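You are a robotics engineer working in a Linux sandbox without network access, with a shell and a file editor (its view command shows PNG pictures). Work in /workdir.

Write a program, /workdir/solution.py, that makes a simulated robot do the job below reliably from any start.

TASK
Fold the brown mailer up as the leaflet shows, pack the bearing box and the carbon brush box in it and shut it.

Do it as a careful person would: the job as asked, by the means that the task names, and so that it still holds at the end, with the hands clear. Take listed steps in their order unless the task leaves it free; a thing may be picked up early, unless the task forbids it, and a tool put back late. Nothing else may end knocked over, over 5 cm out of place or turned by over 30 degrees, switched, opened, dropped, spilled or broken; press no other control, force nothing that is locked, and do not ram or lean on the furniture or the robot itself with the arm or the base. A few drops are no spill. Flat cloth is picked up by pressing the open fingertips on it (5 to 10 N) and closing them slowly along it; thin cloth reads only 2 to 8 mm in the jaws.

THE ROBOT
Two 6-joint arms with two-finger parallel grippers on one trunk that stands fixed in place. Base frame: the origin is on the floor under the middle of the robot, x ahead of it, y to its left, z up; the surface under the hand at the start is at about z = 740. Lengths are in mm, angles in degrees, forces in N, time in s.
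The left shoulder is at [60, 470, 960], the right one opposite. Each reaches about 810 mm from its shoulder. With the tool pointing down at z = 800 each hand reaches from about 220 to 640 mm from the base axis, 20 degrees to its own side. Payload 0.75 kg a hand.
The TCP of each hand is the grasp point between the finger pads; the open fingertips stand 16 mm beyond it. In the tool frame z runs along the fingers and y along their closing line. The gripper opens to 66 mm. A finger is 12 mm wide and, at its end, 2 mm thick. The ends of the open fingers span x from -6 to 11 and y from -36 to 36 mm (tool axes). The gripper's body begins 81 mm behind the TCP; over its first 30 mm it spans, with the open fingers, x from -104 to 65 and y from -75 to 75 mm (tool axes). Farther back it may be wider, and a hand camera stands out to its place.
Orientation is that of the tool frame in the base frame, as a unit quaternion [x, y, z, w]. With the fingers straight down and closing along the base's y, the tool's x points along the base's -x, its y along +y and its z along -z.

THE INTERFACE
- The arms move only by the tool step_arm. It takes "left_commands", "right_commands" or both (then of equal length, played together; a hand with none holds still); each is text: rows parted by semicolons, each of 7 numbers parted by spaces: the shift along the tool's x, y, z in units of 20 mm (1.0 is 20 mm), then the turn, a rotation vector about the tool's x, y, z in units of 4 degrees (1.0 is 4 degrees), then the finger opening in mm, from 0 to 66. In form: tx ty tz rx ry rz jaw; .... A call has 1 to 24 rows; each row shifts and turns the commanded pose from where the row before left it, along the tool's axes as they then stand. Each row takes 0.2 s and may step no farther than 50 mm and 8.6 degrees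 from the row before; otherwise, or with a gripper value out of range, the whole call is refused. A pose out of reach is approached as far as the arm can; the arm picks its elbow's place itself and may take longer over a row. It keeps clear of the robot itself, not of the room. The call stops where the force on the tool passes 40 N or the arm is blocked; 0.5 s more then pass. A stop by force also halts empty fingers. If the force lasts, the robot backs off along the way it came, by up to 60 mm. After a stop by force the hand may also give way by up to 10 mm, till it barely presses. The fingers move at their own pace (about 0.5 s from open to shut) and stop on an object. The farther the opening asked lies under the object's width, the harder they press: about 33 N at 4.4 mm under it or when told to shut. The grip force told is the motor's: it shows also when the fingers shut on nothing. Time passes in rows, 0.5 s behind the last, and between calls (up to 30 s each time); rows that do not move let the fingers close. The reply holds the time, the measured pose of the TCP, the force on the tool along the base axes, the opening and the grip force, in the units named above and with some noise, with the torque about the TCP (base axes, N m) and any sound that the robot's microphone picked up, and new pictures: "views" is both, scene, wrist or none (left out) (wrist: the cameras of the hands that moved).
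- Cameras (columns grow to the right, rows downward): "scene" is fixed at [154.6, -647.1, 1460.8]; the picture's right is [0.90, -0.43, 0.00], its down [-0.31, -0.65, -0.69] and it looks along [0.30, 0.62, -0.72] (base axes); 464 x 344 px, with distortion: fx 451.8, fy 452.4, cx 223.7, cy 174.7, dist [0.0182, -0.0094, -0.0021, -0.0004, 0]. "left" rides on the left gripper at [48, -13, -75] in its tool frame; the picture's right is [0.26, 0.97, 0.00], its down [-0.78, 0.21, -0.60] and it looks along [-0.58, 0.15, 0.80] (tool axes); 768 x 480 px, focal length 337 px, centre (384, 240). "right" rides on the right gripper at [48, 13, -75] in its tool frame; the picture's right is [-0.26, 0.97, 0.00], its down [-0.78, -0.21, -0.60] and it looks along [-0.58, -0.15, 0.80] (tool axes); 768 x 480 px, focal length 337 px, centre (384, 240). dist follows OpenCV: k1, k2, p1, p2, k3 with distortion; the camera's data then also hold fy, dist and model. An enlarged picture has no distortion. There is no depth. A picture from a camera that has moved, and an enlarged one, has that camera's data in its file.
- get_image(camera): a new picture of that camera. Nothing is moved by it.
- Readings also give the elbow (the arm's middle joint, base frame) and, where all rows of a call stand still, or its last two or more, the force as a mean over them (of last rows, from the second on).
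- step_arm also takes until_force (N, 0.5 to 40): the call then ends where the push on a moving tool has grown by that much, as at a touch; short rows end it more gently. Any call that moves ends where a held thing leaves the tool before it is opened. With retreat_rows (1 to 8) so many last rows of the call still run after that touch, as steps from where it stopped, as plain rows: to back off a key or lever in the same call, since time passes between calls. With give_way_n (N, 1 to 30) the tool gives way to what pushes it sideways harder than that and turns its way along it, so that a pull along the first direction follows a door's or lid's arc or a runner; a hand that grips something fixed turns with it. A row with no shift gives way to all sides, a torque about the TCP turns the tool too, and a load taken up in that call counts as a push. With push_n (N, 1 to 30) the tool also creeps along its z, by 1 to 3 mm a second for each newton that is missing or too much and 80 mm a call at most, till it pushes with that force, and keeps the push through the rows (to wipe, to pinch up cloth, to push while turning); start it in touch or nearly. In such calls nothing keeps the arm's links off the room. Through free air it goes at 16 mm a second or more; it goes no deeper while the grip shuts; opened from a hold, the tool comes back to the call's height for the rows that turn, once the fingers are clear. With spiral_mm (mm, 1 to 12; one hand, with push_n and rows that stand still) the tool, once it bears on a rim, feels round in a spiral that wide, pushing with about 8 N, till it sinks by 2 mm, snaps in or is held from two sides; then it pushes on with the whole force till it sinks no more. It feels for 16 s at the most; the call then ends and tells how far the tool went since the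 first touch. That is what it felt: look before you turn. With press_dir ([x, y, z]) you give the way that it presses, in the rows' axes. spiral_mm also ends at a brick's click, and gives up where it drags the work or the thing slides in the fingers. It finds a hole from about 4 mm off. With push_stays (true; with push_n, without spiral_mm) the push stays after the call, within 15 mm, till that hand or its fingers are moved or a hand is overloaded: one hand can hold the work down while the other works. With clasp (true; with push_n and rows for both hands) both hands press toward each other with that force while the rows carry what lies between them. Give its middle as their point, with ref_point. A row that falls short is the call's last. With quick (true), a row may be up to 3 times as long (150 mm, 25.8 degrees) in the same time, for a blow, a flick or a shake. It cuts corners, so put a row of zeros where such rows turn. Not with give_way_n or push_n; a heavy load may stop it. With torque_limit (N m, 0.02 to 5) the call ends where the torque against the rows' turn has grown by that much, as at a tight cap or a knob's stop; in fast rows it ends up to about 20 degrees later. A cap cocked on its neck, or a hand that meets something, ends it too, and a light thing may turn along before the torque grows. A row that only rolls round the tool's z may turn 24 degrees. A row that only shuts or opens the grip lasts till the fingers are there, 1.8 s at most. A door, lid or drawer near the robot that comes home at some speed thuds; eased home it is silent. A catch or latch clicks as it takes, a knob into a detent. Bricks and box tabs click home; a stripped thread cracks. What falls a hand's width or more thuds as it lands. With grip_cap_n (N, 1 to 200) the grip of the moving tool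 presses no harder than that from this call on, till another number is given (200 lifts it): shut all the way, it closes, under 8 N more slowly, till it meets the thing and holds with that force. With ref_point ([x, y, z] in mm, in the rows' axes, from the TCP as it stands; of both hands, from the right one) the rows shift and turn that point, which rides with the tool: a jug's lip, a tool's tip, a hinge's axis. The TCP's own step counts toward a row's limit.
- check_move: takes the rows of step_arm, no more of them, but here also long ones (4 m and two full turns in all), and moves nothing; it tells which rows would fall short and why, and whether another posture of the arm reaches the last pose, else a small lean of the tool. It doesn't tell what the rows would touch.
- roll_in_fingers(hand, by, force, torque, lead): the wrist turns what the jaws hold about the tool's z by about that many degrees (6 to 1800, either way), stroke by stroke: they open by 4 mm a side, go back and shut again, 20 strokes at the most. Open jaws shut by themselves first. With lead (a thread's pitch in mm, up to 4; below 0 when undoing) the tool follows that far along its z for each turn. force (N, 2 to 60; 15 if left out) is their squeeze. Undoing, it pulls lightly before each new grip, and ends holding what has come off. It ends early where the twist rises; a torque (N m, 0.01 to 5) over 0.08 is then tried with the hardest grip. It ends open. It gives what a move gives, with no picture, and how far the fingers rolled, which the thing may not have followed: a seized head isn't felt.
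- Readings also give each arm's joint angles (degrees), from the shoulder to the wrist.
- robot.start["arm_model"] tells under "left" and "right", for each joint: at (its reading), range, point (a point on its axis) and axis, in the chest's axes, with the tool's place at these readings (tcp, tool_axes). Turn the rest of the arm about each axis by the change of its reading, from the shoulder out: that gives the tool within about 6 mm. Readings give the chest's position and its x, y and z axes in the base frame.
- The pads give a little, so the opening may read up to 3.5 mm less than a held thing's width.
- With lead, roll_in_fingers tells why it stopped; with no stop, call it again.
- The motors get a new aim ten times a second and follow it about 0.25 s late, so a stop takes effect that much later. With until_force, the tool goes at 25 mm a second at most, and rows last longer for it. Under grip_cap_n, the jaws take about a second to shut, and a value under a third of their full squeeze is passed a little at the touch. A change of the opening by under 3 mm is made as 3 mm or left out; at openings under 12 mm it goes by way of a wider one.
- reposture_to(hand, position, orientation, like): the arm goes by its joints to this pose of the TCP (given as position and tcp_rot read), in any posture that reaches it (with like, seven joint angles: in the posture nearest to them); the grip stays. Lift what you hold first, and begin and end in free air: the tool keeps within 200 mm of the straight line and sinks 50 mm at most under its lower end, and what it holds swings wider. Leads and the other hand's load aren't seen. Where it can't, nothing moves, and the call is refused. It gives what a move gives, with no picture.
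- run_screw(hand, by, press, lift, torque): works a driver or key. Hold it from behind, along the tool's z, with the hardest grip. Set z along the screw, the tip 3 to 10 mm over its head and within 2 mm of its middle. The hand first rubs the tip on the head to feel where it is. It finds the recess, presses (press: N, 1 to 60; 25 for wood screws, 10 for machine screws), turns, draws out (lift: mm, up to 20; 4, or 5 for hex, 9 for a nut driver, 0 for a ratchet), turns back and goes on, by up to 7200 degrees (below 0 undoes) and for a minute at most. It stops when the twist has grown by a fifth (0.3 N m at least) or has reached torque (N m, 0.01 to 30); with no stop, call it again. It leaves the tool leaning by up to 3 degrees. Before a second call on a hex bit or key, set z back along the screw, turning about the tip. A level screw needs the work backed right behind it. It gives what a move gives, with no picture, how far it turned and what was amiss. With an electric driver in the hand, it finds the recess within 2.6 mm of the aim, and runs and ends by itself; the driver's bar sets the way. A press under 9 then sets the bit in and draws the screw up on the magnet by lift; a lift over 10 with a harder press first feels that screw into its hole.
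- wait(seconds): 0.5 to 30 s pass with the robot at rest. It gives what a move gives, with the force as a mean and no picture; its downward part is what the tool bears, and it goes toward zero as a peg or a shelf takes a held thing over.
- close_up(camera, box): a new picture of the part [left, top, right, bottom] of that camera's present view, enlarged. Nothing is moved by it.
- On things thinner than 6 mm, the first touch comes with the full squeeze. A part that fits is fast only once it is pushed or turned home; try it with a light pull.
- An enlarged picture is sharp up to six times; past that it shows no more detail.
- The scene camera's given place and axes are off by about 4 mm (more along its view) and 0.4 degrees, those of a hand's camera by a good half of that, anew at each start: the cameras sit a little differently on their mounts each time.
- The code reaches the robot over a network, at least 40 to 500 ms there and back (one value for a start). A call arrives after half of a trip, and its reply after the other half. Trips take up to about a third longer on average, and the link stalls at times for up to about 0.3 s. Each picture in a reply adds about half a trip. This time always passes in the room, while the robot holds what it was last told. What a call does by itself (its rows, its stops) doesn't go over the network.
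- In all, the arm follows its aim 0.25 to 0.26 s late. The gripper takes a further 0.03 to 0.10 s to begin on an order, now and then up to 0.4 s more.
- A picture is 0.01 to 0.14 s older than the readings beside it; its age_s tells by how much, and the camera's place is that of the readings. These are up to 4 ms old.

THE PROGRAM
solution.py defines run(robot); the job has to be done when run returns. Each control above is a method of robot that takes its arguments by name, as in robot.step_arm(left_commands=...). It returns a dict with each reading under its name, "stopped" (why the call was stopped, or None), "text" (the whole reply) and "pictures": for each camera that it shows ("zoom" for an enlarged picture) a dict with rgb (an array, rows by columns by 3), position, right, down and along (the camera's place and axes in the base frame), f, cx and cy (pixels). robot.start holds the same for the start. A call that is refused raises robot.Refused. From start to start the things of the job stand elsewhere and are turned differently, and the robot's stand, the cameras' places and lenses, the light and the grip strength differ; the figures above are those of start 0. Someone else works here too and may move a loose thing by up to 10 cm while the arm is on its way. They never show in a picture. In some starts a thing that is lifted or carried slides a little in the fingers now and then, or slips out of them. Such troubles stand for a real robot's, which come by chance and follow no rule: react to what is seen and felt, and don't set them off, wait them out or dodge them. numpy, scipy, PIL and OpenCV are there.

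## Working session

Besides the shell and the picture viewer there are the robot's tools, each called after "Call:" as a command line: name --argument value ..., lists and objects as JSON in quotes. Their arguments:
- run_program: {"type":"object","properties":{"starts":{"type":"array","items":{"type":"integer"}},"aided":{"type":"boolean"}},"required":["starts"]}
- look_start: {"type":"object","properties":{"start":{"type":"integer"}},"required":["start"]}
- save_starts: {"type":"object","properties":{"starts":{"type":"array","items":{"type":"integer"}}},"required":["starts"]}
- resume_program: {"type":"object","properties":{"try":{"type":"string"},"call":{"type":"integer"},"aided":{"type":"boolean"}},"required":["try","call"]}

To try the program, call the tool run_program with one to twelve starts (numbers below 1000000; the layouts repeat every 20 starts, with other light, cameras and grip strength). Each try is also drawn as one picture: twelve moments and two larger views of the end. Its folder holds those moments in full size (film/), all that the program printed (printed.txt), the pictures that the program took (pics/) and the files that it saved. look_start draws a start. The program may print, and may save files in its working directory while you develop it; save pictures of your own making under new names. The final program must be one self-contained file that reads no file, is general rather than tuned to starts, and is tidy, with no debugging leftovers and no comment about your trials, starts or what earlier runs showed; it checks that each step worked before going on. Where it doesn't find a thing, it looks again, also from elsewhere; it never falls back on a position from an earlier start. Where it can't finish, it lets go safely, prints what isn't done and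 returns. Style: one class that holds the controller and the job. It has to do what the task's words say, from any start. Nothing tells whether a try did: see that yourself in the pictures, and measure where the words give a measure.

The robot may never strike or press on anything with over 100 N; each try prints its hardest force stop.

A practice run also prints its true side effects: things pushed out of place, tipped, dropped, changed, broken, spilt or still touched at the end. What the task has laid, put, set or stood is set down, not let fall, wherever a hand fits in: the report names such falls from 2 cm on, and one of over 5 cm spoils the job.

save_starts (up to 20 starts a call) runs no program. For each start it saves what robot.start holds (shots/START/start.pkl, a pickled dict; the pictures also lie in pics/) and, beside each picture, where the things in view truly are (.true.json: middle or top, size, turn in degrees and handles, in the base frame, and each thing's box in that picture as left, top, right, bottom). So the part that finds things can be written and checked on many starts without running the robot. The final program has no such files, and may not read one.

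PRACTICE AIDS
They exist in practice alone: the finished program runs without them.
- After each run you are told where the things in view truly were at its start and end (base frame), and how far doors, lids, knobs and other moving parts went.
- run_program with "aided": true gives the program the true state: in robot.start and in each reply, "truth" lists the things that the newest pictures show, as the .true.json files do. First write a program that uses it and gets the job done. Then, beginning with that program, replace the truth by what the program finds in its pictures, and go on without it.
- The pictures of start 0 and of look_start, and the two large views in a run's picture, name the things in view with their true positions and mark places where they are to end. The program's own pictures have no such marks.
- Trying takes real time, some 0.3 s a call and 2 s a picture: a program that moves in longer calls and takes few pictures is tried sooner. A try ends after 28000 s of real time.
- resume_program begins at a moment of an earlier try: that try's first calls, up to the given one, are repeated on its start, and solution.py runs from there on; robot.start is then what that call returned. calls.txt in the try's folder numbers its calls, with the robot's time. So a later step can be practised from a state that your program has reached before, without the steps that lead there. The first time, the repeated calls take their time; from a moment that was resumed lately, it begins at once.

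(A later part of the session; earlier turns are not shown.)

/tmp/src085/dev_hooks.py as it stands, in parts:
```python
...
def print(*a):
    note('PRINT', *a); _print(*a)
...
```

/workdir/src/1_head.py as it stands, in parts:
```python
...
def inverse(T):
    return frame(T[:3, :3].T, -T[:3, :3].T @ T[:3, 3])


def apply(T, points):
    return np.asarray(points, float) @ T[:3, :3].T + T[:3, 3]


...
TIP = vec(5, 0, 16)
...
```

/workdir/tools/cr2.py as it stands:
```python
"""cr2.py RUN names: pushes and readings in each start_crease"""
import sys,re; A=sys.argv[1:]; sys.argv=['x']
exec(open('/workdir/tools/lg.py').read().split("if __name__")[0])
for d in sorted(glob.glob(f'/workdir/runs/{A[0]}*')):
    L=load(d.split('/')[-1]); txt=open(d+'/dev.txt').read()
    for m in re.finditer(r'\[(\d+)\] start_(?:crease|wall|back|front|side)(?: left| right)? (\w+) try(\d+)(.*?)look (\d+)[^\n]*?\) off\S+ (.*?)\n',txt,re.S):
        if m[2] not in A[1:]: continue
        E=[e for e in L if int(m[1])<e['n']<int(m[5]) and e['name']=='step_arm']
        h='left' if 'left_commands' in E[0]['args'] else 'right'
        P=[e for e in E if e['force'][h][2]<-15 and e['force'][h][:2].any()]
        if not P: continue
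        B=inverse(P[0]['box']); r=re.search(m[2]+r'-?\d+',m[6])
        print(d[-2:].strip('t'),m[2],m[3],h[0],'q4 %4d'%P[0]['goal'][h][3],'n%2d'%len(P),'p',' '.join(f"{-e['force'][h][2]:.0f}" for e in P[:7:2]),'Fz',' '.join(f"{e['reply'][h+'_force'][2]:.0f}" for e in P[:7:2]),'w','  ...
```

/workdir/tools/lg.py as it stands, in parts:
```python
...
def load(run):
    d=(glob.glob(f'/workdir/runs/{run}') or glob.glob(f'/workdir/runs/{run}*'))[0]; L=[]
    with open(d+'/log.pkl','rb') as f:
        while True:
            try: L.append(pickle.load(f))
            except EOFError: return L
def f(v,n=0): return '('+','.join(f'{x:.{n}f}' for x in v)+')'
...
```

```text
truly, at the start (base frame, mm): brown mailer middle [344.0, 108.0, 741.0], turned -94.0 degrees; bearing box middle [465.0, 312.0, 749.0], turned 37.0 degrees; brown mailer inside top [348.0, 108.0, 743.0], turned -94.0 degrees; carbon brush box middle [395.0, -195.0, 748.0], turned 63.0 degrees; brown mailer left inner wall middle [356.0, 290.0, 741.0], turned to 0.0 degrees (shut 90.0, open 0.0); brown mailer right inner wall middle [332.0, -74.0, 741.0], turned to 0.0 degrees (shut 90.0, open 0.0); brown mailer right wall top middle [334.0, -43.0, 741.0], turned to 0.0 degrees (shut 90.0, open 0.0); brown mailer left wall top middle [354.0, 260.0, 741.0], turned to 0.0 degrees (shut 90.0, open 0.0); brown mailer right outer wall middle [336.0, -13.0, 741.0], turned to -0.0 degrees (shut 90.0, open 0.0); brown mailer left back ear middle [434.0, 217.0, 741.0], turned to 0.0 degrees (shut 90.0, open 0.0); brown mailer left outer wall middle [352.0, 229.0, 741.0], turned to -0.0 degrees (shut 90.0, open 0.0); brown mailer right back ear middle [419.0, -12.0, 741.0], turned to 0.0 degrees (shut 90.0, open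 0.0); brown mailer right front ear middle [254.0, -1.0, 741.0], turned to -0.0 degrees (shut 90.0, open 0.0); brown mailer left lid wing middle [518.0, 199.0, 741.0], turned to 0.0 degrees (shut 90.0, open 0.0); brown mailer left front ear middle [269.0, 228.0, 741.0], turned to -0.0 degrees (shut 90.0, open 0.0); brown mailer right lid wing middle [504.0, -5.0, 741.0], turned to 0.0 degrees (shut 90.0, open 0.0)
truly, at the end (base frame, mm): brown mailer middle [411.0, 68.0, 760.0], turned -17.0 degrees; bearing box middle [466.0, 398.0, 749.0], turned 89.0 degrees; brown mailer inside top [412.0, 72.0, 760.0], turned -17.0 degrees; carbon brush box middle [512.0, -263.0, 748.0], turned 0.0 degrees; green plug middle [348.0, -368.0, 770.0], turned -90.0 degrees; black plug middle [310.0, -368.0, 770.0], turned -90.0 degrees; brown plug middle [386.0, -368.0, 770.0], turned -90.0 degrees; brown mailer left lid wing middle [361.0, 255.0, 742.0], turned to 0.8 degrees (shut 90.0, open 0.0); blue plug middle [424.0, -368.0, 770.0], turned -90.0 degrees; brown mailer left back ear middle [324.0, 177.0, 742.0], turned to 0.5 degrees (shut 90.0, open 0.0); brown mailer lid middle [458.0, 224.0, 742.0], turned to -0.1 degrees (shut 90.0, open 0.0); brown mailer left outer wall middle [295.0, 103.0, 760.0], turned to 0.5 degrees (shut 90.0, open 0.0); brown mailer left wall top middle [266.0, 112.0, 760.0], turned to -0.3 degrees (shut 90.0, open 0.0); brown mailer left inner wall middle [237.0, 120.0, 760.0], turned to -0.4 degrees (shut 90.0, open 0.0); brown mailer back wall middle [434.0, 146.0, 742.0], turned to 18.4 degrees (shut 90.0, open 0.0); brown mailer tuck flap middle [481.0, 300.0, 742.0], turned to -0.0 degrees (shut 90.0, open 0.0)
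truly, parts that move: brown mailer left inner wall turns from 90 (shut) to 0 (open) degrees: 0 at the start, -0.4 to 0 on the way, -0.4 at the end; brown mailer right inner wall turns from 90 (shut) to 0 (open) degrees: 0 at the start, 0 to 0 on the way, -0 at the end; brown mailer right wall top turns from 90 (shut) to 0 (open) degrees: 0 at the start, 0 to 0 on the way, -0 at the end; brown mailer left wall top turns from 90 (shut) to 0 (open) degrees: 0 at the start, -0.3 to 0.4 on the way, -0.3 at the end; brown mailer right outer wall turns from 90 (shut) to 0 (open) degrees: -0 at the start, -0 to 0.2 on the way, 0.2 at the end; brown mailer left back ear turns from 90 (shut) to 0 (open) degrees: 0 at the start, 0 to 9.2 on the way, 0.5 at the end; brown mailer left outer wall turns from 90 (shut) to 0 (open) degrees: -0 at the start, -6.4 to 1.7 on the way, 0.5 at the end; brown mailer right back ear turns from 90 (shut) to 0 (open) degrees: 0 at the start, 0 to 0.1 on the way, 0.1 at the end
Trouble: the mailer can't be made out
Trouble: the mailer can't be made out
Stopped, as the mailer is lost from sight. Not done: starting the creases, raising the front and back walls, turning the ears in, rolling the side walls over, packing the two boxes, shutting the lid.

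start 69: the program ran to its end; ended at 1668 s after 1105 calls; force stops 0; side effects: none; picture: runs/088_start69/film.png
truly, at the start (base frame, mm): brown mailer middle [353.0, -64.0, 741.0], turned -18.0 degrees; bearing box middle [469.0, 237.0, 749.0], turned 121.0 degrees; brown mailer inside top [354.0, -60.0, 743.0], turned -18.0 degrees; carbon brush box middle [370.0, -366.0, 748.0], turned -179.0 degrees; brown mailer right front ear middle [436.0, -178.0, 741.0], turned to -0.0 degrees (shut 90.0, open 0.0); brown mailer back wall middle [380.0, 16.0, 741.0], turned to -0.0 degrees (shut 90.0, open 0.0); brown mailer front wall middle [327.0, -143.0, 741.0], turned to 0.0 degrees (shut 90.0, open 0.0); brown mailer lid middle [405.0, 94.0, 741.0], turned to -0.0 degrees (shut 90.0, open 0.0); brown mailer left back ear middle [270.0, 51.0, 741.0], turned to 0.0 degrees (shut 90.0, open 0.0); brown mailer left lid wing middle [309.0, 128.0, 741.0], turned to 0.0 degrees (shut 90.0, open 0.0); brown mailer left outer wall middle [238.0, -26.0, 741.0], turned to -0.0 degrees (shut 90.0, open 0.0); brown mailer tuck flap middle [430.0, 169.0, 741.0], turned to -0.0 degrees (shut 90.0, open 0.0); brown mailer right outer wall middle [468.0, -102.0, 741.0], turned to -0.0 degrees (shut 90.0, open 0.0); brown mailer right lid wing middle [503.0, 64.0, 741.0], turned to 0.0 degrees (shut 90.0, open 0.0); brown plug middle [386.0, -468.0, 770.0], turned -90.0 degrees; brown mailer right wall top middle [497.0, -111.0, 741.0], turned to 0.0 degrees (shut 90.0, open 0.0)
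truly, at the end (base frame, mm): brown mailer left wall top middle [383.0, 80.0, 797.0], turned to 89.7 degrees (shut 90.0, open 0.0); brown mailer right wall top middle [394.0, -100.0, 796.0], turned to 92.8 degrees (shut 90.0, open 0.0); brown mailer left outer wall middle [382.0, 83.0, 769.0], turned to 89.5 degrees (shut 90.0, open 0.0); brown mailer left lid wing middle [383.0, 72.0, 774.0], turned to 88.9 degrees (shut 90.0, open 0.0); brown mailer right outer wall middle [394.0, -103.0, 769.0], turned to 89.5 degrees (shut 90.0, open 0.0); brown mailer left inner wall middle [383.0, 76.0, 770.0], turned to 89.6 degrees (shut 90.0, open 0.0); brown mailer right lid wing middle [394.0, -92.0, 774.0], turned to 89.5 degrees (shut 90.0, open 0.0); brown mailer right inner wall middle [394.0, -96.0, 769.0], turned to 86.5 degrees (shut 90.0, open 0.0); green plug middle [348.0, -468.0, 770.0], turned -90.0 degrees; black plug middle [310.0, -468.0, 770.0], turned -90.0 degrees; brown plug middle [386.0, -468.0, 770.0], turned -90.0 degrees; blue plug middle [424.0, -468.0, 770.0], turned -90.0 degrees; brown mailer lid middle [389.0, -10.0, 794.0], turned to 91.4 degrees (shut 90.0, open 0.0); brown mailer front wall middle [332.0, -14.0, 769.0], turned to 89.3 degrees (shut 90.0, open 0.0); brown mailer tuck flap middle [335.0, -13.0, 768.0], turned to 88.2 degrees (shut 90.0, open 0.0); brown mailer back wall middle [444.0, -6.0, 769.0], turned to 91.0 degrees (shut 90.0, open 0.0)
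truly, parts that move: brown mailer right front ear turns from 90 (shut) to 0 (open) degrees: -0 at the start, -62.7 to 158.3 on the way, 89.5 at the end; brown mailer back wall turns from 90 (shut) to 0 (open) degrees: -0 at the start, -0 to 149.4 on the way, 91 at the end; brown mailer front wall turns from 90 (shut) to 0 (open) degrees: 0 at the start, 0 to 156.1 on the way, 89.3 at the end; brown mailer lid turns from 90 (shut) to 0 (open) degrees: -0 at the start, -2.3 to 91.4 on the way, 91.4 at the end; brown mailer left back ear turns from 90 (shut) to 0 (open) degrees: 0 at the start, -31.7 to 145.1 on the way, 89.5 at the end; brown mailer left lid wing turns from 90 (shut) to 0 (open) degrees: 0 at the start, -1.8 to 154.1 on the way, 88.9 at the end; brown mailer left outer wall turns from 90 (shut) to 0 (open) degrees: -0 at the start, -0.2 to 90.6 on the way, 89.5 at the end; brown mailer tuck flap turns from 90 (shut) to 0 (open) degrees: -0 at the start, -0 to 122.6 on the way, 88.2 at the end
Trouble: the bearing box isn't in the fingers
Trouble: a move was stopped: stopped in row 1 (right hand): the held thing left the tool; the commanded pose is now the measured one
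The mailer is folded, packed and shut.

start 71: the program ran to its end; ended at 338 s after 212 calls; force stops 0; side effects: none; picture: runs/088_start71/film.png
truly, at the start (base frame, mm): brown mailer middle [352.0, -30.0, 741.0], turned -73.0 degrees; bearing box middle [464.0, 250.0, 749.0], turned 117.0 degrees; brown mailer inside top [355.0, -29.0, 743.0], turned -73.0 degrees; carbon brush box middle [446.0, -288.0, 748.0], turned 40.0 degrees; brown mailer left inner wall middle [297.0, 144.0, 741.0], turned to 0.0 degrees (shut 90.0, open 0.0); brown mailer right front ear middle [307.0, -164.0, 741.0], turned to -0.0 degrees (shut 90.0, open 0.0); brown mailer left wall top middle [306.0, 115.0, 741.0], turned to 0.0 degrees (shut 90.0, open 0.0); brown mailer left outer wall middle [316.0, 85.0, 741.0], turned to -0.0 degrees (shut 90.0, open 0.0); brown mailer right outer wall middle [388.0, -146.0, 741.0], turned to -0.0 degrees (shut 90.0, open 0.0); brown mailer right wall top middle [397.0, -175.0, 741.0], turned to 0.0 degrees (shut 90.0, open 0.0); brown mailer left back ear middle [396.0, 104.0, 741.0], turned to 0.0 degrees (shut 90.0, open 0.0); brown mailer right inner wall middle [406.0, -204.0, 741.0], turned to 0.0 degrees (shut 90.0, open 0.0); brown mailer front wall middle [272.0, -55.0, 741.0], turned to 0.0 degrees (shut 90.0, open 0.0); brown mailer left front ear middle [238.0, 55.0, 741.0], turned to -0.0 degrees (shut 90.0, open 0.0); brown mailer right back ear middle [465.0, -115.0, 741.0], turned to 0.0 degrees (shut 90.0, open 0.0); brown mailer left lid wing middle [481.0, 117.0, 741.0], turned to 0.0 degrees (shut 90.0, open 0.0)
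truly, at the end (base frame, mm): brown mailer middle [418.0, -76.0, 742.0], turned -166.0 degrees; bearing box middle [464.0, 250.0, 749.0], turned 117.0 degrees; brown mailer inside top [419.0, -80.0, 743.0], turned -166.0 degrees; carbon brush box middle [356.0, -303.0, 748.0], turned 0.0 degrees; brown mailer right lid wing middle [358.0, -258.0, 776.0], turned to 1.4 degrees (shut 90.0, open 0.0); brown mailer tuck flap middle [474.0, -305.0, 800.0], turned to 0.0 degrees (shut 90.0, open 0.0); brown mailer lid middle [457.0, -233.0, 776.0], turned to 0.1 degrees (shut 90.0, open 0.0); brown mailer right back ear middle [326.0, -182.0, 750.0], turned to 1.3 degrees (shut 90.0, open 0.0); brown mailer back wall middle [438.0, -157.0, 750.0], turned to 18.0 degrees (shut 90.0, open 0.0); brown mailer right outer wall middle [301.0, -105.0, 742.0], turned to 0.8 degrees (shut 90.0, open 0.0); green plug middle [348.0, -468.0, 770.0], turned -90.0 degrees; brown mailer right wall top middle [271.0, -112.0, 742.0], turned to 0.9 degrees (shut 90.0, open 0.0); black plug middle [310.0, -468.0, 770.0], turned -90.0 degrees; brown mailer right inner wall middle [241.0, -120.0, 744.0], turned to 1.0 degrees (shut 90.0, open 0.0); brown plug middle [386.0, -468.0, 770.0], turned -90.0 degrees; blue plug middle [424.0, -468.0, 770.0], turned -90.0 degrees
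truly, parts that move: brown mailer left inner wall turns from 90 (shut) to 0 (open) degrees: 0 at the start, 0 to 0 on the way, -0 at the end; brown mailer right front ear turns from 90 (shut) to 0 (open) degrees: -0 at the start, -0 to 1.6 on the way, 0.6 at the end; brown mailer left wall top turns from 90 (shut) to 0 (open) degrees: 0 at the start, 0 to 0 on the way, -0 at the end; brown mailer left outer wall turns from 90 (shut) to 0 (open) degrees: -0 at the start, -0 to 0.2 on the way, 0.1 at the end; brown mailer right outer wall turns from 90 (shut) to 0 (open) degrees: -0 at the start, -5.8 to 1.8 on the way, 0.8 at the end; brown mailer right wall top turns from 90 (shut) to 0 (open) degrees: 0 at the start, 0 to 0.9 on the way, 0.9 at the end; brown mailer left back ear turns from 90 (shut) to 0 (open) degrees: 0 at the start, 0 to 0 on the way, 0 at the end; brown mailer right inner wall turns from 90 (shut) to 0 (open) degrees: 0 at the start, 0 to 1 on the way, 1 at the end
Trouble: the mailer can't be made out
Trouble: the mailer can't be made out
Stopped, as the mailer is lost from sight. Not done: starting the creases, raising the front and back walls, turning the ears in, rolling the side walls over, packing the two boxes, shutting the lid.

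start 78: the program ran to its end; ended at 1529 s after 913 calls; force stops 0; side effects: none; picture: runs/088_start78/film.png
truly, at the start (base frame, mm): brown mailer middle [348.0, 139.0, 741.0], turned -93.0 degrees; bearing box middle [470.0, 332.0, 749.0], turned 39.0 degrees; brown mailer inside top [352.0, 139.0, 743.0], turned -93.0 degrees; carbon brush box middle [353.0, -198.0, 748.0], turned 93.0 degrees; brown mailer left inner wall middle [356.0, 321.0, 741.0], turned to 0.0 degrees (shut 90.0, open 0.0); brown mailer left wall top middle [355.0, 291.0, 741.0], turned to 0.0 degrees (shut 90.0, open 0.0); brown mailer left outer wall middle [353.0, 260.0, 741.0], turned to -0.0 degrees (shut 90.0, open 0.0); brown mailer left back ear middle [436.0, 250.0, 741.0], turned to 0.0 degrees (shut 90.0, open 0.0); brown mailer right inner wall middle [340.0, -43.0, 741.0], turned to 0.0 degrees (shut 90.0, open 0.0); brown mailer right wall top middle [341.0, -12.0, 741.0], turned to 0.0 degrees (shut 90.0, open 0.0); brown mailer right front ear middle [261.0, 28.0, 741.0], turned to -0.0 degrees (shut 90.0, open 0.0); brown mailer right outer wall middle [343.0, 18.0, 741.0], turned to -0.0 degrees (shut 90.0, open 0.0); brown mailer left front ear middle [271.0, 258.0, 741.0], turned to -0.0 degrees (shut 90.0, open 0.0); brown mailer left lid wing middle [520.0, 234.0, 741.0], turned to 0.0 degrees (shut 90.0, open 0.0); brown mailer back wall middle [432.0, 136.0, 741.0], turned to -0.0 degrees (shut 90.0, open 0.0); brown mailer right back ear middle [426.0, 21.0, 741.0], turned to 0.0 degrees (shut 90.0, open 0.0)
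truly, at the end (base frame, mm): green plug middle [348.0, -368.0, 770.0], turned -90.0 degrees; black plug middle [310.0, -368.0, 770.0], turned -90.0 degrees; brown plug middle [386.0, -368.0, 770.0], turned -90.0 degrees; brown mailer left wall top middle [381.0, 90.0, 796.0], turned to 94.3 degrees (shut 90.0, open 0.0); blue plug middle [424.0, -368.0, 770.0], turned -90.0 degrees; brown mailer right wall top middle [400.0, -89.0, 797.0], turned to 88.5 degrees (shut 90.0, open 0.0); brown mailer left outer wall middle [381.0, 93.0, 769.0], turned to 89.5 degrees (shut 90.0, open 0.0); brown mailer left lid wing middle [382.0, 83.0, 774.0], turned to 88.0 degrees (shut 90.0, open 0.0); brown mailer left inner wall middle [381.0, 87.0, 769.0], turned to 85.7 degrees (shut 90.0, open 0.0); brown mailer right outer wall middle [400.0, -93.0, 769.0], turned to 89.5 degrees (shut 90.0, open 0.0); brown mailer right lid wing middle [400.0, -81.0, 774.0], turned to 89.4 degrees (shut 90.0, open 0.0); brown mailer right inner wall middle [400.0, -86.0, 770.0], turned to 90.8 degrees (shut 90.0, open 0.0); brown mailer lid middle [391.0, 0.0, 794.0], turned to 91.5 degrees (shut 90.0, open 0.0); brown mailer front wall middle [334.0, -6.0, 769.0], turned to 89.3 degrees (shut 90.0, open 0.0); brown mailer tuck flap middle [337.0, -5.0, 768.0], turned to 88.0 degrees (shut 90.0, open 0.0); brown mailer back wall middle [446.0, 6.0, 769.0], turned to 90.9 degrees (shut 90.0, open 0.0)
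truly, parts that move: brown mailer left inner wall turns from 90 (shut) to 0 (open) degrees: 0 at the start, -0.1 to 111.2 on the way, 85.7 at the end; brown mailer left wall top turns from 90 (shut) to 0 (open) degrees: 0 at the start, 0 to 98.1 on the way, 94.3 at the end; brown mailer left outer wall turns from 90 (shut) to 0 (open) degrees: -0 at the start, -6.3 to 90.5 on the way, 89.5 at the end; brown mailer left back ear turns from 90 (shut) to 0 (open) degrees: 0 at the start, -33.7 to 152.4 on the way, 89.5 at the end; brown mailer right inner wall turns from 90 (shut) to 0 (open) degrees: 0 at the start, 0 to 109.2 on the way, 90.8 at the end; brown mailer right wall top turns from 90 (shut) to 0 (open) degrees: 0 at the start, 0 to 98.1 on the way, 88.5 at the end; brown mailer right front ear turns from 90 (shut) to 0 (open) degrees: -0 at the start, -51.7 to 158.7 on the way, 89.5 at the end; brown mailer right outer wall turns from 90 (shut) to 0 (open) degrees: -0 at the start, -4.2 to 90.5 on the way, 89.5 at the end
The mailer is folded, packed and shut.
```

```bash
cd /workdir; cat > tools/cr3.py <<'EOF'
"""cr3.py RUN names: all widths in each start_crease"""
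import sys,re; A=sys.argv[1:]; sys.argv=['x']
exec(open('/workdir/tools/lg.py').read().split("if __name__")[0])
for d in sorted(glob.glob(f'/workdir/runs/{A[0]}*')):
    L=load(d.split('/')[-1]); txt=open(d+'/dev.txt').read()+'\n[99999] end'
    for m in re.finditer(r'\[(\d+)\] start_(?:crease|wall|back|front|side)(?: left| right)? (\w+) try(\d+)(.*?)(?=\n\[(\d+)\])',txt,re.S):
        if m[2] not in A[1:]: continue
        E=[e for e in L if int(m[1])<e['n']<int(m[5]) and e['name']=='step_arm']
        h='left' if 'left_commands' in E[0]['args'] else 'right'
        P=[e for e in E if e['force'][h][2]<-15 and e['force'][h][:2].any()]
        if not P: continue
        B=inverse(P[0]['box']); r=re.search(' '+m[2]+r'-?\d+',m[4]); k=[e['n'] for e in E].index(P[-1]['n'])
        er=lambda e:B[:3,:3]@apply(e['tool'][h]-e['aimed'][h],TIP)
        print(d[-2:].strip('t'),m[2],m[3],h[0],'w',' '.join(f"{e['reply'][h+'_grip_width']:.1f}" for e in P[::2]+P[-1:]),'g',' '.join(f"{e['reply'][h+'_finger_force']:.0f}" for e in P[7:]),'|',' '.join(f"{e['reply'][h+'_grip_width']:.0f}{f(er(e))}" for e in [P[-1]]+E[k+1:k+3]),r[0] if r else 'LOST')
EOF
python3 tools/cr3.py 088 B; python3 tools/cr3.py 086 B | head -8; python3 tools/cr3.py 088 F;  for k in F B "li ri"; do echo -n "$k: "; python3 tools/cr2.py 088 $k | sed -E 's/.* n ?([0-9]+) p.*/\1/' | sort -n | uniq -c | awk '{printf "n%s:%s ",$2,$1}'; echo; done
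```

```text
60 B 0 r w 65.1 64.8 64.0 63.3 62.3 60.9 57.4 56.7 g 9 7 8 8 8 6 4 | 57(4,-2,-0) 60(3,-1,2) 60(2,0,-1)  B15
61 B 0 l w 64.8 64.5 63.9 63.0 62.1 60.9 58.8 57.3 g 10 8 8 9 8 8 6 | 57(-3,-2,1) 61(0,-0,3) 61(1,1,1)  B17
62 B 0 r w 65.1 64.8 64.0 63.3 62.2 61.0 58.1 56.2 g 12 8 6 8 6 6 6 | 56(3,-2,0) 60(2,-0,1) 60(1,1,1)  B16
63 B 0 r w 64.8 64.2 63.8 63.0 62.0 60.8 58.0 56.8 g 13 8 9 7 8 6 6 | 57(3,-1,1) 61(2,-0,2) 61(0,2,0)  B17
64 B 0 l w 64.7 64.4 64.0 63.2 62.0 60.8 57.3 54.6 g 11 8 7 8 6 6 0 | 55(-3,-0,-1) 57(-0,0,0) 59(-2,-1,-6) LOST
65 B 0 l w 65.1 64.5 64.0 63.2 62.1 61.0 59.1 57.2 g 10 9 6 7 7 7 7 | 57(-3,-1,-0) 61(-0,0,2) 61(1,1,1)  B16
66 B 0 r w 65.4 65.0 64.2 63.5 62.3 61.2 57.8 57.0 g 11 7 8 8 8 7 5 | 57(3,-1,-0) 60(2,-0,1) 61(-0,1,1)  B16
67 B 0 l w 65.1 64.5 63.7 55.9 g  | 56(-5,-9,-2) 60(-2,0,3) 60(-1,1,1)  B1
67 B 1 l w 64.8 56.7 56.7 g  | 57(-2,-4,-2) 60(-0,1,1) 60(-1,2,-1)  B1
67 B 2 l w 65.1 64.5 64.0 63.2 62.1 60.8 56.4 55.1 g 8 8 9 6 8 6 0 | 55(-4,1,-1) 57(0,0,0) 59(-1,-0,-3) LOST
68 B 0 l w 65.1 64.7 63.8 63.2 62.2 60.9 56.7 54.8 g 11 8 6 8 6 7 0 | 55(-5,1,-1) 57(-0,1,1) 59(-2,-1,-6) LOST
69 B 0 r w 65.0 64.6 63.8 63.1 53.3 53.3 g 11 0 | 53(3,-9,-3) 57(0,-1,2) 57(-0,0,1)  B7
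69 B 1 r w 64.3 59.3 58.8 58.1 57.4 56.4 55.9 g 6 5 4 2 0 | 56(3,-5,-2) 60(1,-1,2) 60(-1,1,2)  B15
71 B 0 r w 65.1 64.8 64.0 63.2 62.1 61.0 56.4 54.3 g 11 8 7 7 5 6 0 | 54(4,0,-1) 56(0,0,0) 58(2,-2,-5) LOST
78 B 0 l w 64.9 64.3 63.6 63.0 61.9 60.7 59.2 56.7 g 12 8 6 8 6 8 8 | 57(-4,-1,1) 60(-3,0,2) 61(-1,1,0)  B17
41 B 0 l w 65.2 64.7 64.3 63.4 62.4 61.0 59.5 56.0 g 11 8 7 8 7 8 7 | 56(-3,-2,1) 60(-2,-1,1) 60(-2,2,0)  B17
43 B 0 r w 65.0 64.7 64.1 63.3 62.2 61.0 59.4 56.8 g 11 7 7 6 6 7 7 | 57(2,-2,1) 61(1,-1,2) 61(-0,0,0)  B17
47 B 0 l w 65.2 64.8 64.3 63.4 62.4 61.0 59.5 53.8 g 11 8 6 8 6 7 0 | 54(-3,-5,-1) 56(0,0,0) 58(-0,-1,-2)  B15
48 B 0 l w 65.0 64.4 63.8 63.1 61.9 60.6 56.6 54.5 g 10 8 6 6 7 6 6 | 54(-4,-0,-0) 58(-3,1,1) 58(-2,2,-1)  B16
50 B 0 r w 65.0 64.6 64.0 63.2 62.2 60.8 58.0 56.2 g 11 9 6 8 7 8 6 | 56(3,-1,0) 60(1,0,2) 60(0,1,-0)  B17
51 B 0 r w 64.7 64.4 63.8 63.0 61.9 60.8 58.0 56.8 g 12 8 6 8 9 7 7 | 57(2,-2,1) 60(1,-1,2) 61(-0,1,0)  B17
53 B 0 r w 65.1 64.8 64.0 63.3 57.4 57.4 g 12 0 | 57(2,-7,-1) 62(-0,-0,2) 62(-1,2,2)  B5
53 B 1 r w 64.8 59.1 59.1 g  | 59(3,-4,-1) 63(-1,1,3) 63(1,2,2)  B8
60 F 0 r w 65.5 64.8 64.4 61.9 60.5 54.2 g 7 7 0 | 54(2,2,-2) 58(2,1,-0) 58(-0,-0,1)  F11
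60 F 1 r w 65.5 63.7 57.0 57.0 g  | 57(3,-0,-1) 61(2,-1,-0) 61(-1,-2,1)  F12
61 F 0 l w 65.1 64.8 64.2 63.3 62.4 56.1 56.1 g 8 7 7 0 | 56(-1,4,-1) 59(-1,3,0) 60(1,-0,0)  F15
62 F 0 r w 65.1 64.8 64.0 63.3 54.8 54.8 g 8 0 | 55(1,3,-1) 58(1,1,-0) 59(-2,0,1)  F10
62 F 1 r w 64.8 64.0 63.3 59.6 58.5 57.7 56.2 54.8 g 8 6 4 2 6 4 0 | 55(1,-0,-0) 57(-0,-0,1) 59(1,-2,-4)  F29
63 F 0 r w 64.0 63.5 63.0 62.2 61.5 52.5 g 8 6 0 | 52(1,2,-2) 56(0,1,-1) 56(-1,-0,-2)  F11
63 F 1 r w 61.5 60.2 57.0 56.2 55.5 54.8 53.2 51.5 g 8 7 6 5 8 6 0 | 52(1,-1,-2) 54(0,-0,1) 56(-0,-1,-3)  F31
65 F 0 r w 64.5 64.3 63.7 62.9 61.8 60.5 57.5 56.2 g 9 7 7 6 6 7 5 | 56(1,-1,0) 60(1,-0,1) 60(-2,-1,2)  F24
66 F 0 r w 65.0 64.6 63.8 63.5 62.3 59.3 56.6 56.2 g 8 7 6 6 7 4 3 | 56(1,-3,-0) 60(-1,-0,1) 60(-4,-1,2)  F23
69 F 0 r w 65.3 64.8 64.1 63.4 62.6 55.2 g 7 5 0 | 55(3,4,-2) 59(2,2,-0) 59(1,1,-0)  F12
78 F 0 l w 63.4 63.2 62.8 61.9 61.1 59.6 58.0 56.5 g 8 6 8 6 4 6 6 | 56(-1,-1,0) 60(0,-1,1) 60(3,-1,-1)  F23
F: n5:1 n9:1 n10:3 n11:1 n14:5 
B: n3:1 n6:1 n9:1 n12:1 n14:7 
li ri: n6:1 n8:1 n9:3 n11:1 n13:1 n14:15 
```

```bash
cd /workdir; grep -A4 "start_back" runs/088_start64/dev.txt | cut -c1-140; n=$(grep "start_back" runs/088_start64/dev.txt | tail -1 | sed -E 's/\[([0-9]+)\].*/\1/'); python3 tools/lg.py 088_start64 $((n+12)) $((n+36)) | cut -c1-150;  n=$(grep "start_back" runs/088_start61/dev.txt | tail -1 | sed -E 's/\[([0-9]+)\].*/\1/'); python3 tools/lg.py 088_start61 $((n+20)) $((n+30)) | cut -c1-150
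```

```text
[180] start_back B try0
   203  stopped in row 3 (left hand): the held thing left the tool; the commanded pose is now the measured one
PRINT Trouble: the mailer can't be made out
PRINT Trouble: the mailer can't be made out
PRINT Stopped, as the mailer is lost from sight. Not done: starting the creases, raising the front and back walls, turning the ears in, roll
192 253 step l(-103,68,5) e(-0.9,-5.1,-0.9) F(6,10,19) p(0,-4,-32) j56/64.4 g16  
193 255 step l(-103,68,7) e(-0.9,-4.9,-0.7) F(7,9,19) p(0,-4,-37) j56/64.4 g15  
194 256 step l(-103,67,9) e(-1.1,-5.2,-0.6) F(5,10,20) p(0,-4,-38) j56/64.0 g16  
195 258 step l(-103,67,11) e(-1.3,-5.2,-0.6) F(6,11,22) p(0,-4,-38) j56/63.6 g15  
196 259 step l(-103,66,12) e(-1.5,-5.2,-0.5) F(5,9,23) p(0,-4,-38) j56/63.2 g13  
197 260 step l(-103,65,14) e(-1.4,-5.3,-0.2) F(7,9,24) p(0,-4,-38) j56/62.4 g11  
198 261 step l(-104,64,16) e(-1.7,-5.6,-0.1) F(8,10,22) p(0,-4,-38) j56/62.0 g8  
199 262 step l(-104,63,17) e(-1.8,-5.3,-0.1) F(6,8,27) p(0,-4,-38) j56/61.6 g7  
200 264 step l(-104,61,19) e(-1.8,-5.7,0.3) F(7,9,24) p(0,-4,-38) j56/60.8 g8  
201 266 step l(-104,60,20) e(-1.9,-5.5,-0.1) F(6,8,26) p(0,-4,-38) j56/60.1 g6  
202 267 step l(-104,61,21) e(-1.8,-3.8,-0.2) F(3,4,20) p(0,-4,-38) j56/57.3 g6  
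203 269 step l(-105,63,22) e(-2.9,-0.0,-0.8) F(-0,2,4) p(0,-4,-38) j56/54.6 g0 stopped in row 3 (left hand): the held thing left  
204 270 step l(-105,63,22) e(-0.0,0.4,0.4) F(1,3,16) p(0,0,-8) j59/56.9 g0  
205 271 step l(-107,62,24) e(-1.8,-0.9,-6.0) F(-0,-1,-4) p(0,0,0) j59/58.9 g0  
206 272 step l(-104,66,57) e(-1.5,0.3,-5.7) F(2,0,-3) p(0,0,0) j58/58.9 g0  
207 274 step l(-104,72,117) e(-1.7,-1.3,-6.3) F(-3,-4,-1) p(0,0,0) j62/61.6 g0  
208 277 repo l(-227,-10,267) e(0.5,0.1,0.7) F(1,4,-1) p(0,0,0) j62/61.6 g0  
209 278 step l(-228,-10,268) e(-0.5,0.3,2.0) F(0,2,-1) p(0,0,0) j66/65.5 g0  
214 285 repo l(-94,-83,268) e(3.9,1.1,8.3) F(3,1,-0) p(0,0,0) j66/65.5 g0  
170 260 step l(-106,68,15) e(-3.9,-2.3,0.8) F(4,12,23) p(0,-4,-38) j56/62.4 g10  
171 262 step l(-106,67,17) e(-3.9,-2.3,1.1) F(4,11,27) p(0,-4,-38) j56/62.1 g8  
172 264 step l(-106,66,19) e(-3.8,-2.5,1.3) F(4,11,27) p(0,-4,-38) j56/61.5 g8  
173 266 step l(-106,65,20) e(-3.9,-2.5,1.3) F(0,9,28) p(0,-4,-38) j56/60.9 g9  
174 269 step l(-106,63,22) e(-3.9,-2.7,1.7) F(2,9,28) p(0,-4,-37) j56/60.0 g8  
175 270 step l(-105,61,23) e(-3.3,-3.3,1.7) F(0,4,26) p(0,-4,-37) j56/58.8 g8  
176 272 step l(-105,61,24) e(-2.9,-1.9,1.4) F(0,3,25) p(0,-4,-37) j56/57.3 g6  
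177 274 step l(-102,63,25) e(0.0,-0.4,2.8) F(-1,-1,-0) p(0,0,-8) j61/61.2 g0  
178 276 step l(-101,64,31) e(0.6,0.9,0.8) F(0,1,-3) p(0,0,0) j61/61.2 g0  
179 277 step l(-100,67,65) e(1.8,1.4,2.3) F(0,0,-3) p(0,0,0) j58/58.2 g0  
180 279 step l(-102,74,122) e(-0.1,0.3,-1.7) F(-2,-3,-1) p(0,0,0) j62/62.1 g0  
```

```bash
cd /workdir; sed -e 's/for e in P\[::2\]+P\[-1:\]/for e in P[8:]/' -e "s/        if not P: continue/        if len(P)<11: continue/" -e "s/,'g',' '.join(f\"{e\['reply'\]\[h+'_finger_force'\]:.0f}\" for e in P\[7:\]),'|',' '.join(.*E\[k+1:k+3\]),/,/" tools/cr3.py > /tmp/cr4.py; for r in 085 086 088; do python3 /tmp/cr4.py $r B | paste - - ; done; for r in 085 086 088; do python3 /tmp/cr4.py $r F | paste - - ; done;  python3 /tmp/cr4.py 088 li ri | paste - -
```

```text
40 B 0 r w 61.9 61.2 60.5 59.8 58.9 54.0  B16	41 B 0 l w 62.2 61.6 60.8 60.2 57.3 55.3  B15
42 B 0 r w 62.4 61.7 60.9 60.5 58.0 55.2  B15	43 B 0 r w 62.2 61.6 60.8 60.2 59.4 57.1  B17
44 B 0 l w 62.3 61.7 61.0 60.4 59.4 54.5  B16	45 B 0 r w 61.7 61.0 60.5 59.7 59.0 55.1  B16
46 B 0 r w 62.3 61.6 60.8 60.5 53.6  B12	48 B 0 l w 61.9 61.4 60.6 60.0 57.2 54.3  B15
49 B 0 r w 62.2 61.5 60.9 60.2 59.2 54.7  B15	52 B 0 l w 61.8 61.5 60.6 60.0 58.9 54.2  B17
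54 B 0 r w 61.9 61.4 60.5 59.8 59.0 55.9  B17	56 B 0 r w 62.2 61.8 61.0 60.5 59.4 54.7  B14
41 B 0 l w 62.4 61.7 61.0 60.3 59.5 56.0  B17	43 B 0 r w 62.2 61.6 61.0 60.2 59.4 56.8  B17
47 B 0 l w 62.4 61.7 61.0 60.3 59.5 53.8  B15	48 B 0 l w 61.9 61.4 60.6 60.0 56.6 54.5  B16
50 B 0 r w 62.2 61.6 60.8 60.2 58.0 56.2  B17	51 B 0 r w 61.9 61.3 60.8 59.9 58.0 56.8  B17
53 B 2 r w 61.6 60.9 60.2 59.1 56.0 53.9  B21	54 B 0 r w 62.1 61.5 60.9 60.0 58.1 56.3  B17
55 B 0 r w 62.1 61.5 60.9 60.0 56.4 53.7  B16	57 B 0 l w 62.6 61.9 61.2 60.5 59.8 58.0  B17
58 B 0 l w 62.4 61.9 61.0 60.2 57.4 54.0  B16	59 B 0 r w 62.1 61.6 60.9 60.2 58.2 56.5  B17
60 B 0 r w 62.3 61.6 60.9 60.2 57.4 56.7  B15	61 B 0 l w 62.1 61.5 60.9 60.0 58.8 57.3  B17
62 B 0 r w 62.2 61.8 61.0 60.3 58.1 56.2  B16	63 B 0 r w 62.0 61.2 60.8 60.0 58.0 56.8  B17
64 B 0 l w 62.0 61.6 60.8 60.1 57.3 54.6 LOST	65 B 0 l w 62.1 61.6 61.0 60.2 59.1 57.2  B16
66 B 0 r w 62.3 61.9 61.2 60.4 57.8 57.0  B16	67 B 2 l w 62.1 61.3 60.8 59.9 56.4 55.1 LOST
68 B 0 l w 62.2 61.5 60.9 60.3 56.7 54.8 LOST	69 B 1 r w 57.4 56.9 56.4 55.9  B15
71 B 0 r w 62.1 61.8 61.0 60.2 56.4 54.3 LOST	78 B 0 l w 61.9 61.3 60.7 60.1 59.2 56.7  B17
40 F 0 r w 61.4 60.1 58.8 53.4  F16	41 F 1 l w 61.7 61.2 58.8 57.5 56.1 54.6  F27
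42 F 1 r w 60.7 59.2 57.8 56.1  F28	43 F 1 r w 58.2 57.7 56.8 56.0 55.2 54.6  F33
44 F 0 l w 59.8 59.4 58.7 58.1 56.9 55.2  F22	45 F 0 r w 60.4 60.0 59.5 58.7 57.6 56.4  F24
46 F 1 r w 60.8 60.5 59.0 57.2 55.8 54.4  F28	52 F 1 l w 61.8 60.6 58.9 57.7 56.3 55.1  F26
56 F 1 r w 62.1 61.6 61.0 59.4 57.1 55.2  F24	
41 F 1 l w 58.8 58.2 58.0 57.5 55.9 54.7  F24	43 F 0 r w 61.3 60.8 60.2 59.6 58.5 57.7  F22
50 F 0 r w 62.4 61.6 57.6  F14	51 F 0 r w 61.9 61.0 60.5 59.9 59.1 58.5 LOST
54 F 0 r w 62.2 61.7 61.0 60.4 59.2 58.1  F23	55 F 0 r w 62.4 61.8 61.2 59.1 57.9 56.4  F24
57 F 0 l w 62.6 61.6 61.2 59.8 59.0 58.0  F24	59 F 0 r w 61.0 60.5 59.8 59.3 58.1 57.5  F23
61 F 0 l w 62.4 61.8 56.1  F15	62 F 1 r w 58.5 58.1 57.7 57.0 56.2 54.8  F29
63 F 1 r w 55.5 55.2 54.8 53.8 53.2 51.5  F31	65 F 0 r w 61.8 61.3 60.5 59.4 57.5 56.2  F24
66 F 0 r w 62.3 61.6 59.3 57.8 56.6 56.2  F23	78 F 0 l w 61.1 60.1 59.6 59.2 58.0 56.5  F23
60 li 0 l w 62.3 61.2 59.8 57.7 57.0 56.3  li12	60 ri 0 r w 61.2 58.4 58.1 56.7 56.3 53.2  ri13
60 ri 1 r w 57.7 57.0 56.3  ri22	61 li 0 l w 62.4 62.1 60.9 58.8 57.6 57.0  li16
61 ri 0 r w 61.2 60.6 60.0 57.9 56.4 55.8  ri20	62 li 0 l w 62.2 61.4 59.9 58.5 57.0 56.2  li21
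62 ri 0 r w 62.9 61.8 61.4 59.9 58.5 56.6  ri21	63 li 0 l w 62.0 61.5 60.2 58.8 57.2 56.5  li19
63 ri 0 r w 60.0 59.8 58.8 58.2 56.8 55.2  ri21	65 li 0 l w 61.0 60.5 59.7 59.1 58.1 56.4  li21
65 ri 0 r w 61.6 61.0 60.5 59.4 58.6 57.5  ri21	66 li 0 l w 62.3 61.2 60.0 56.6 56.2 52.8  li9
66 ri 0 r w 62.3 61.2 60.0 57.0 56.2 55.9  ri14	69 li 0 l w 61.4 60.0 58.8 57.1 54.5  li6
69 ri 0 r w 62.9 61.7 60.0 58.3 56.6 56.2  ri19	78 li 0 l w 60.3 59.6 59.0 58.6 57.1 55.6  li16
78 ri 0 r w 63.0 61.7 60.3 59.6 58.2 56.7  ri20	
```

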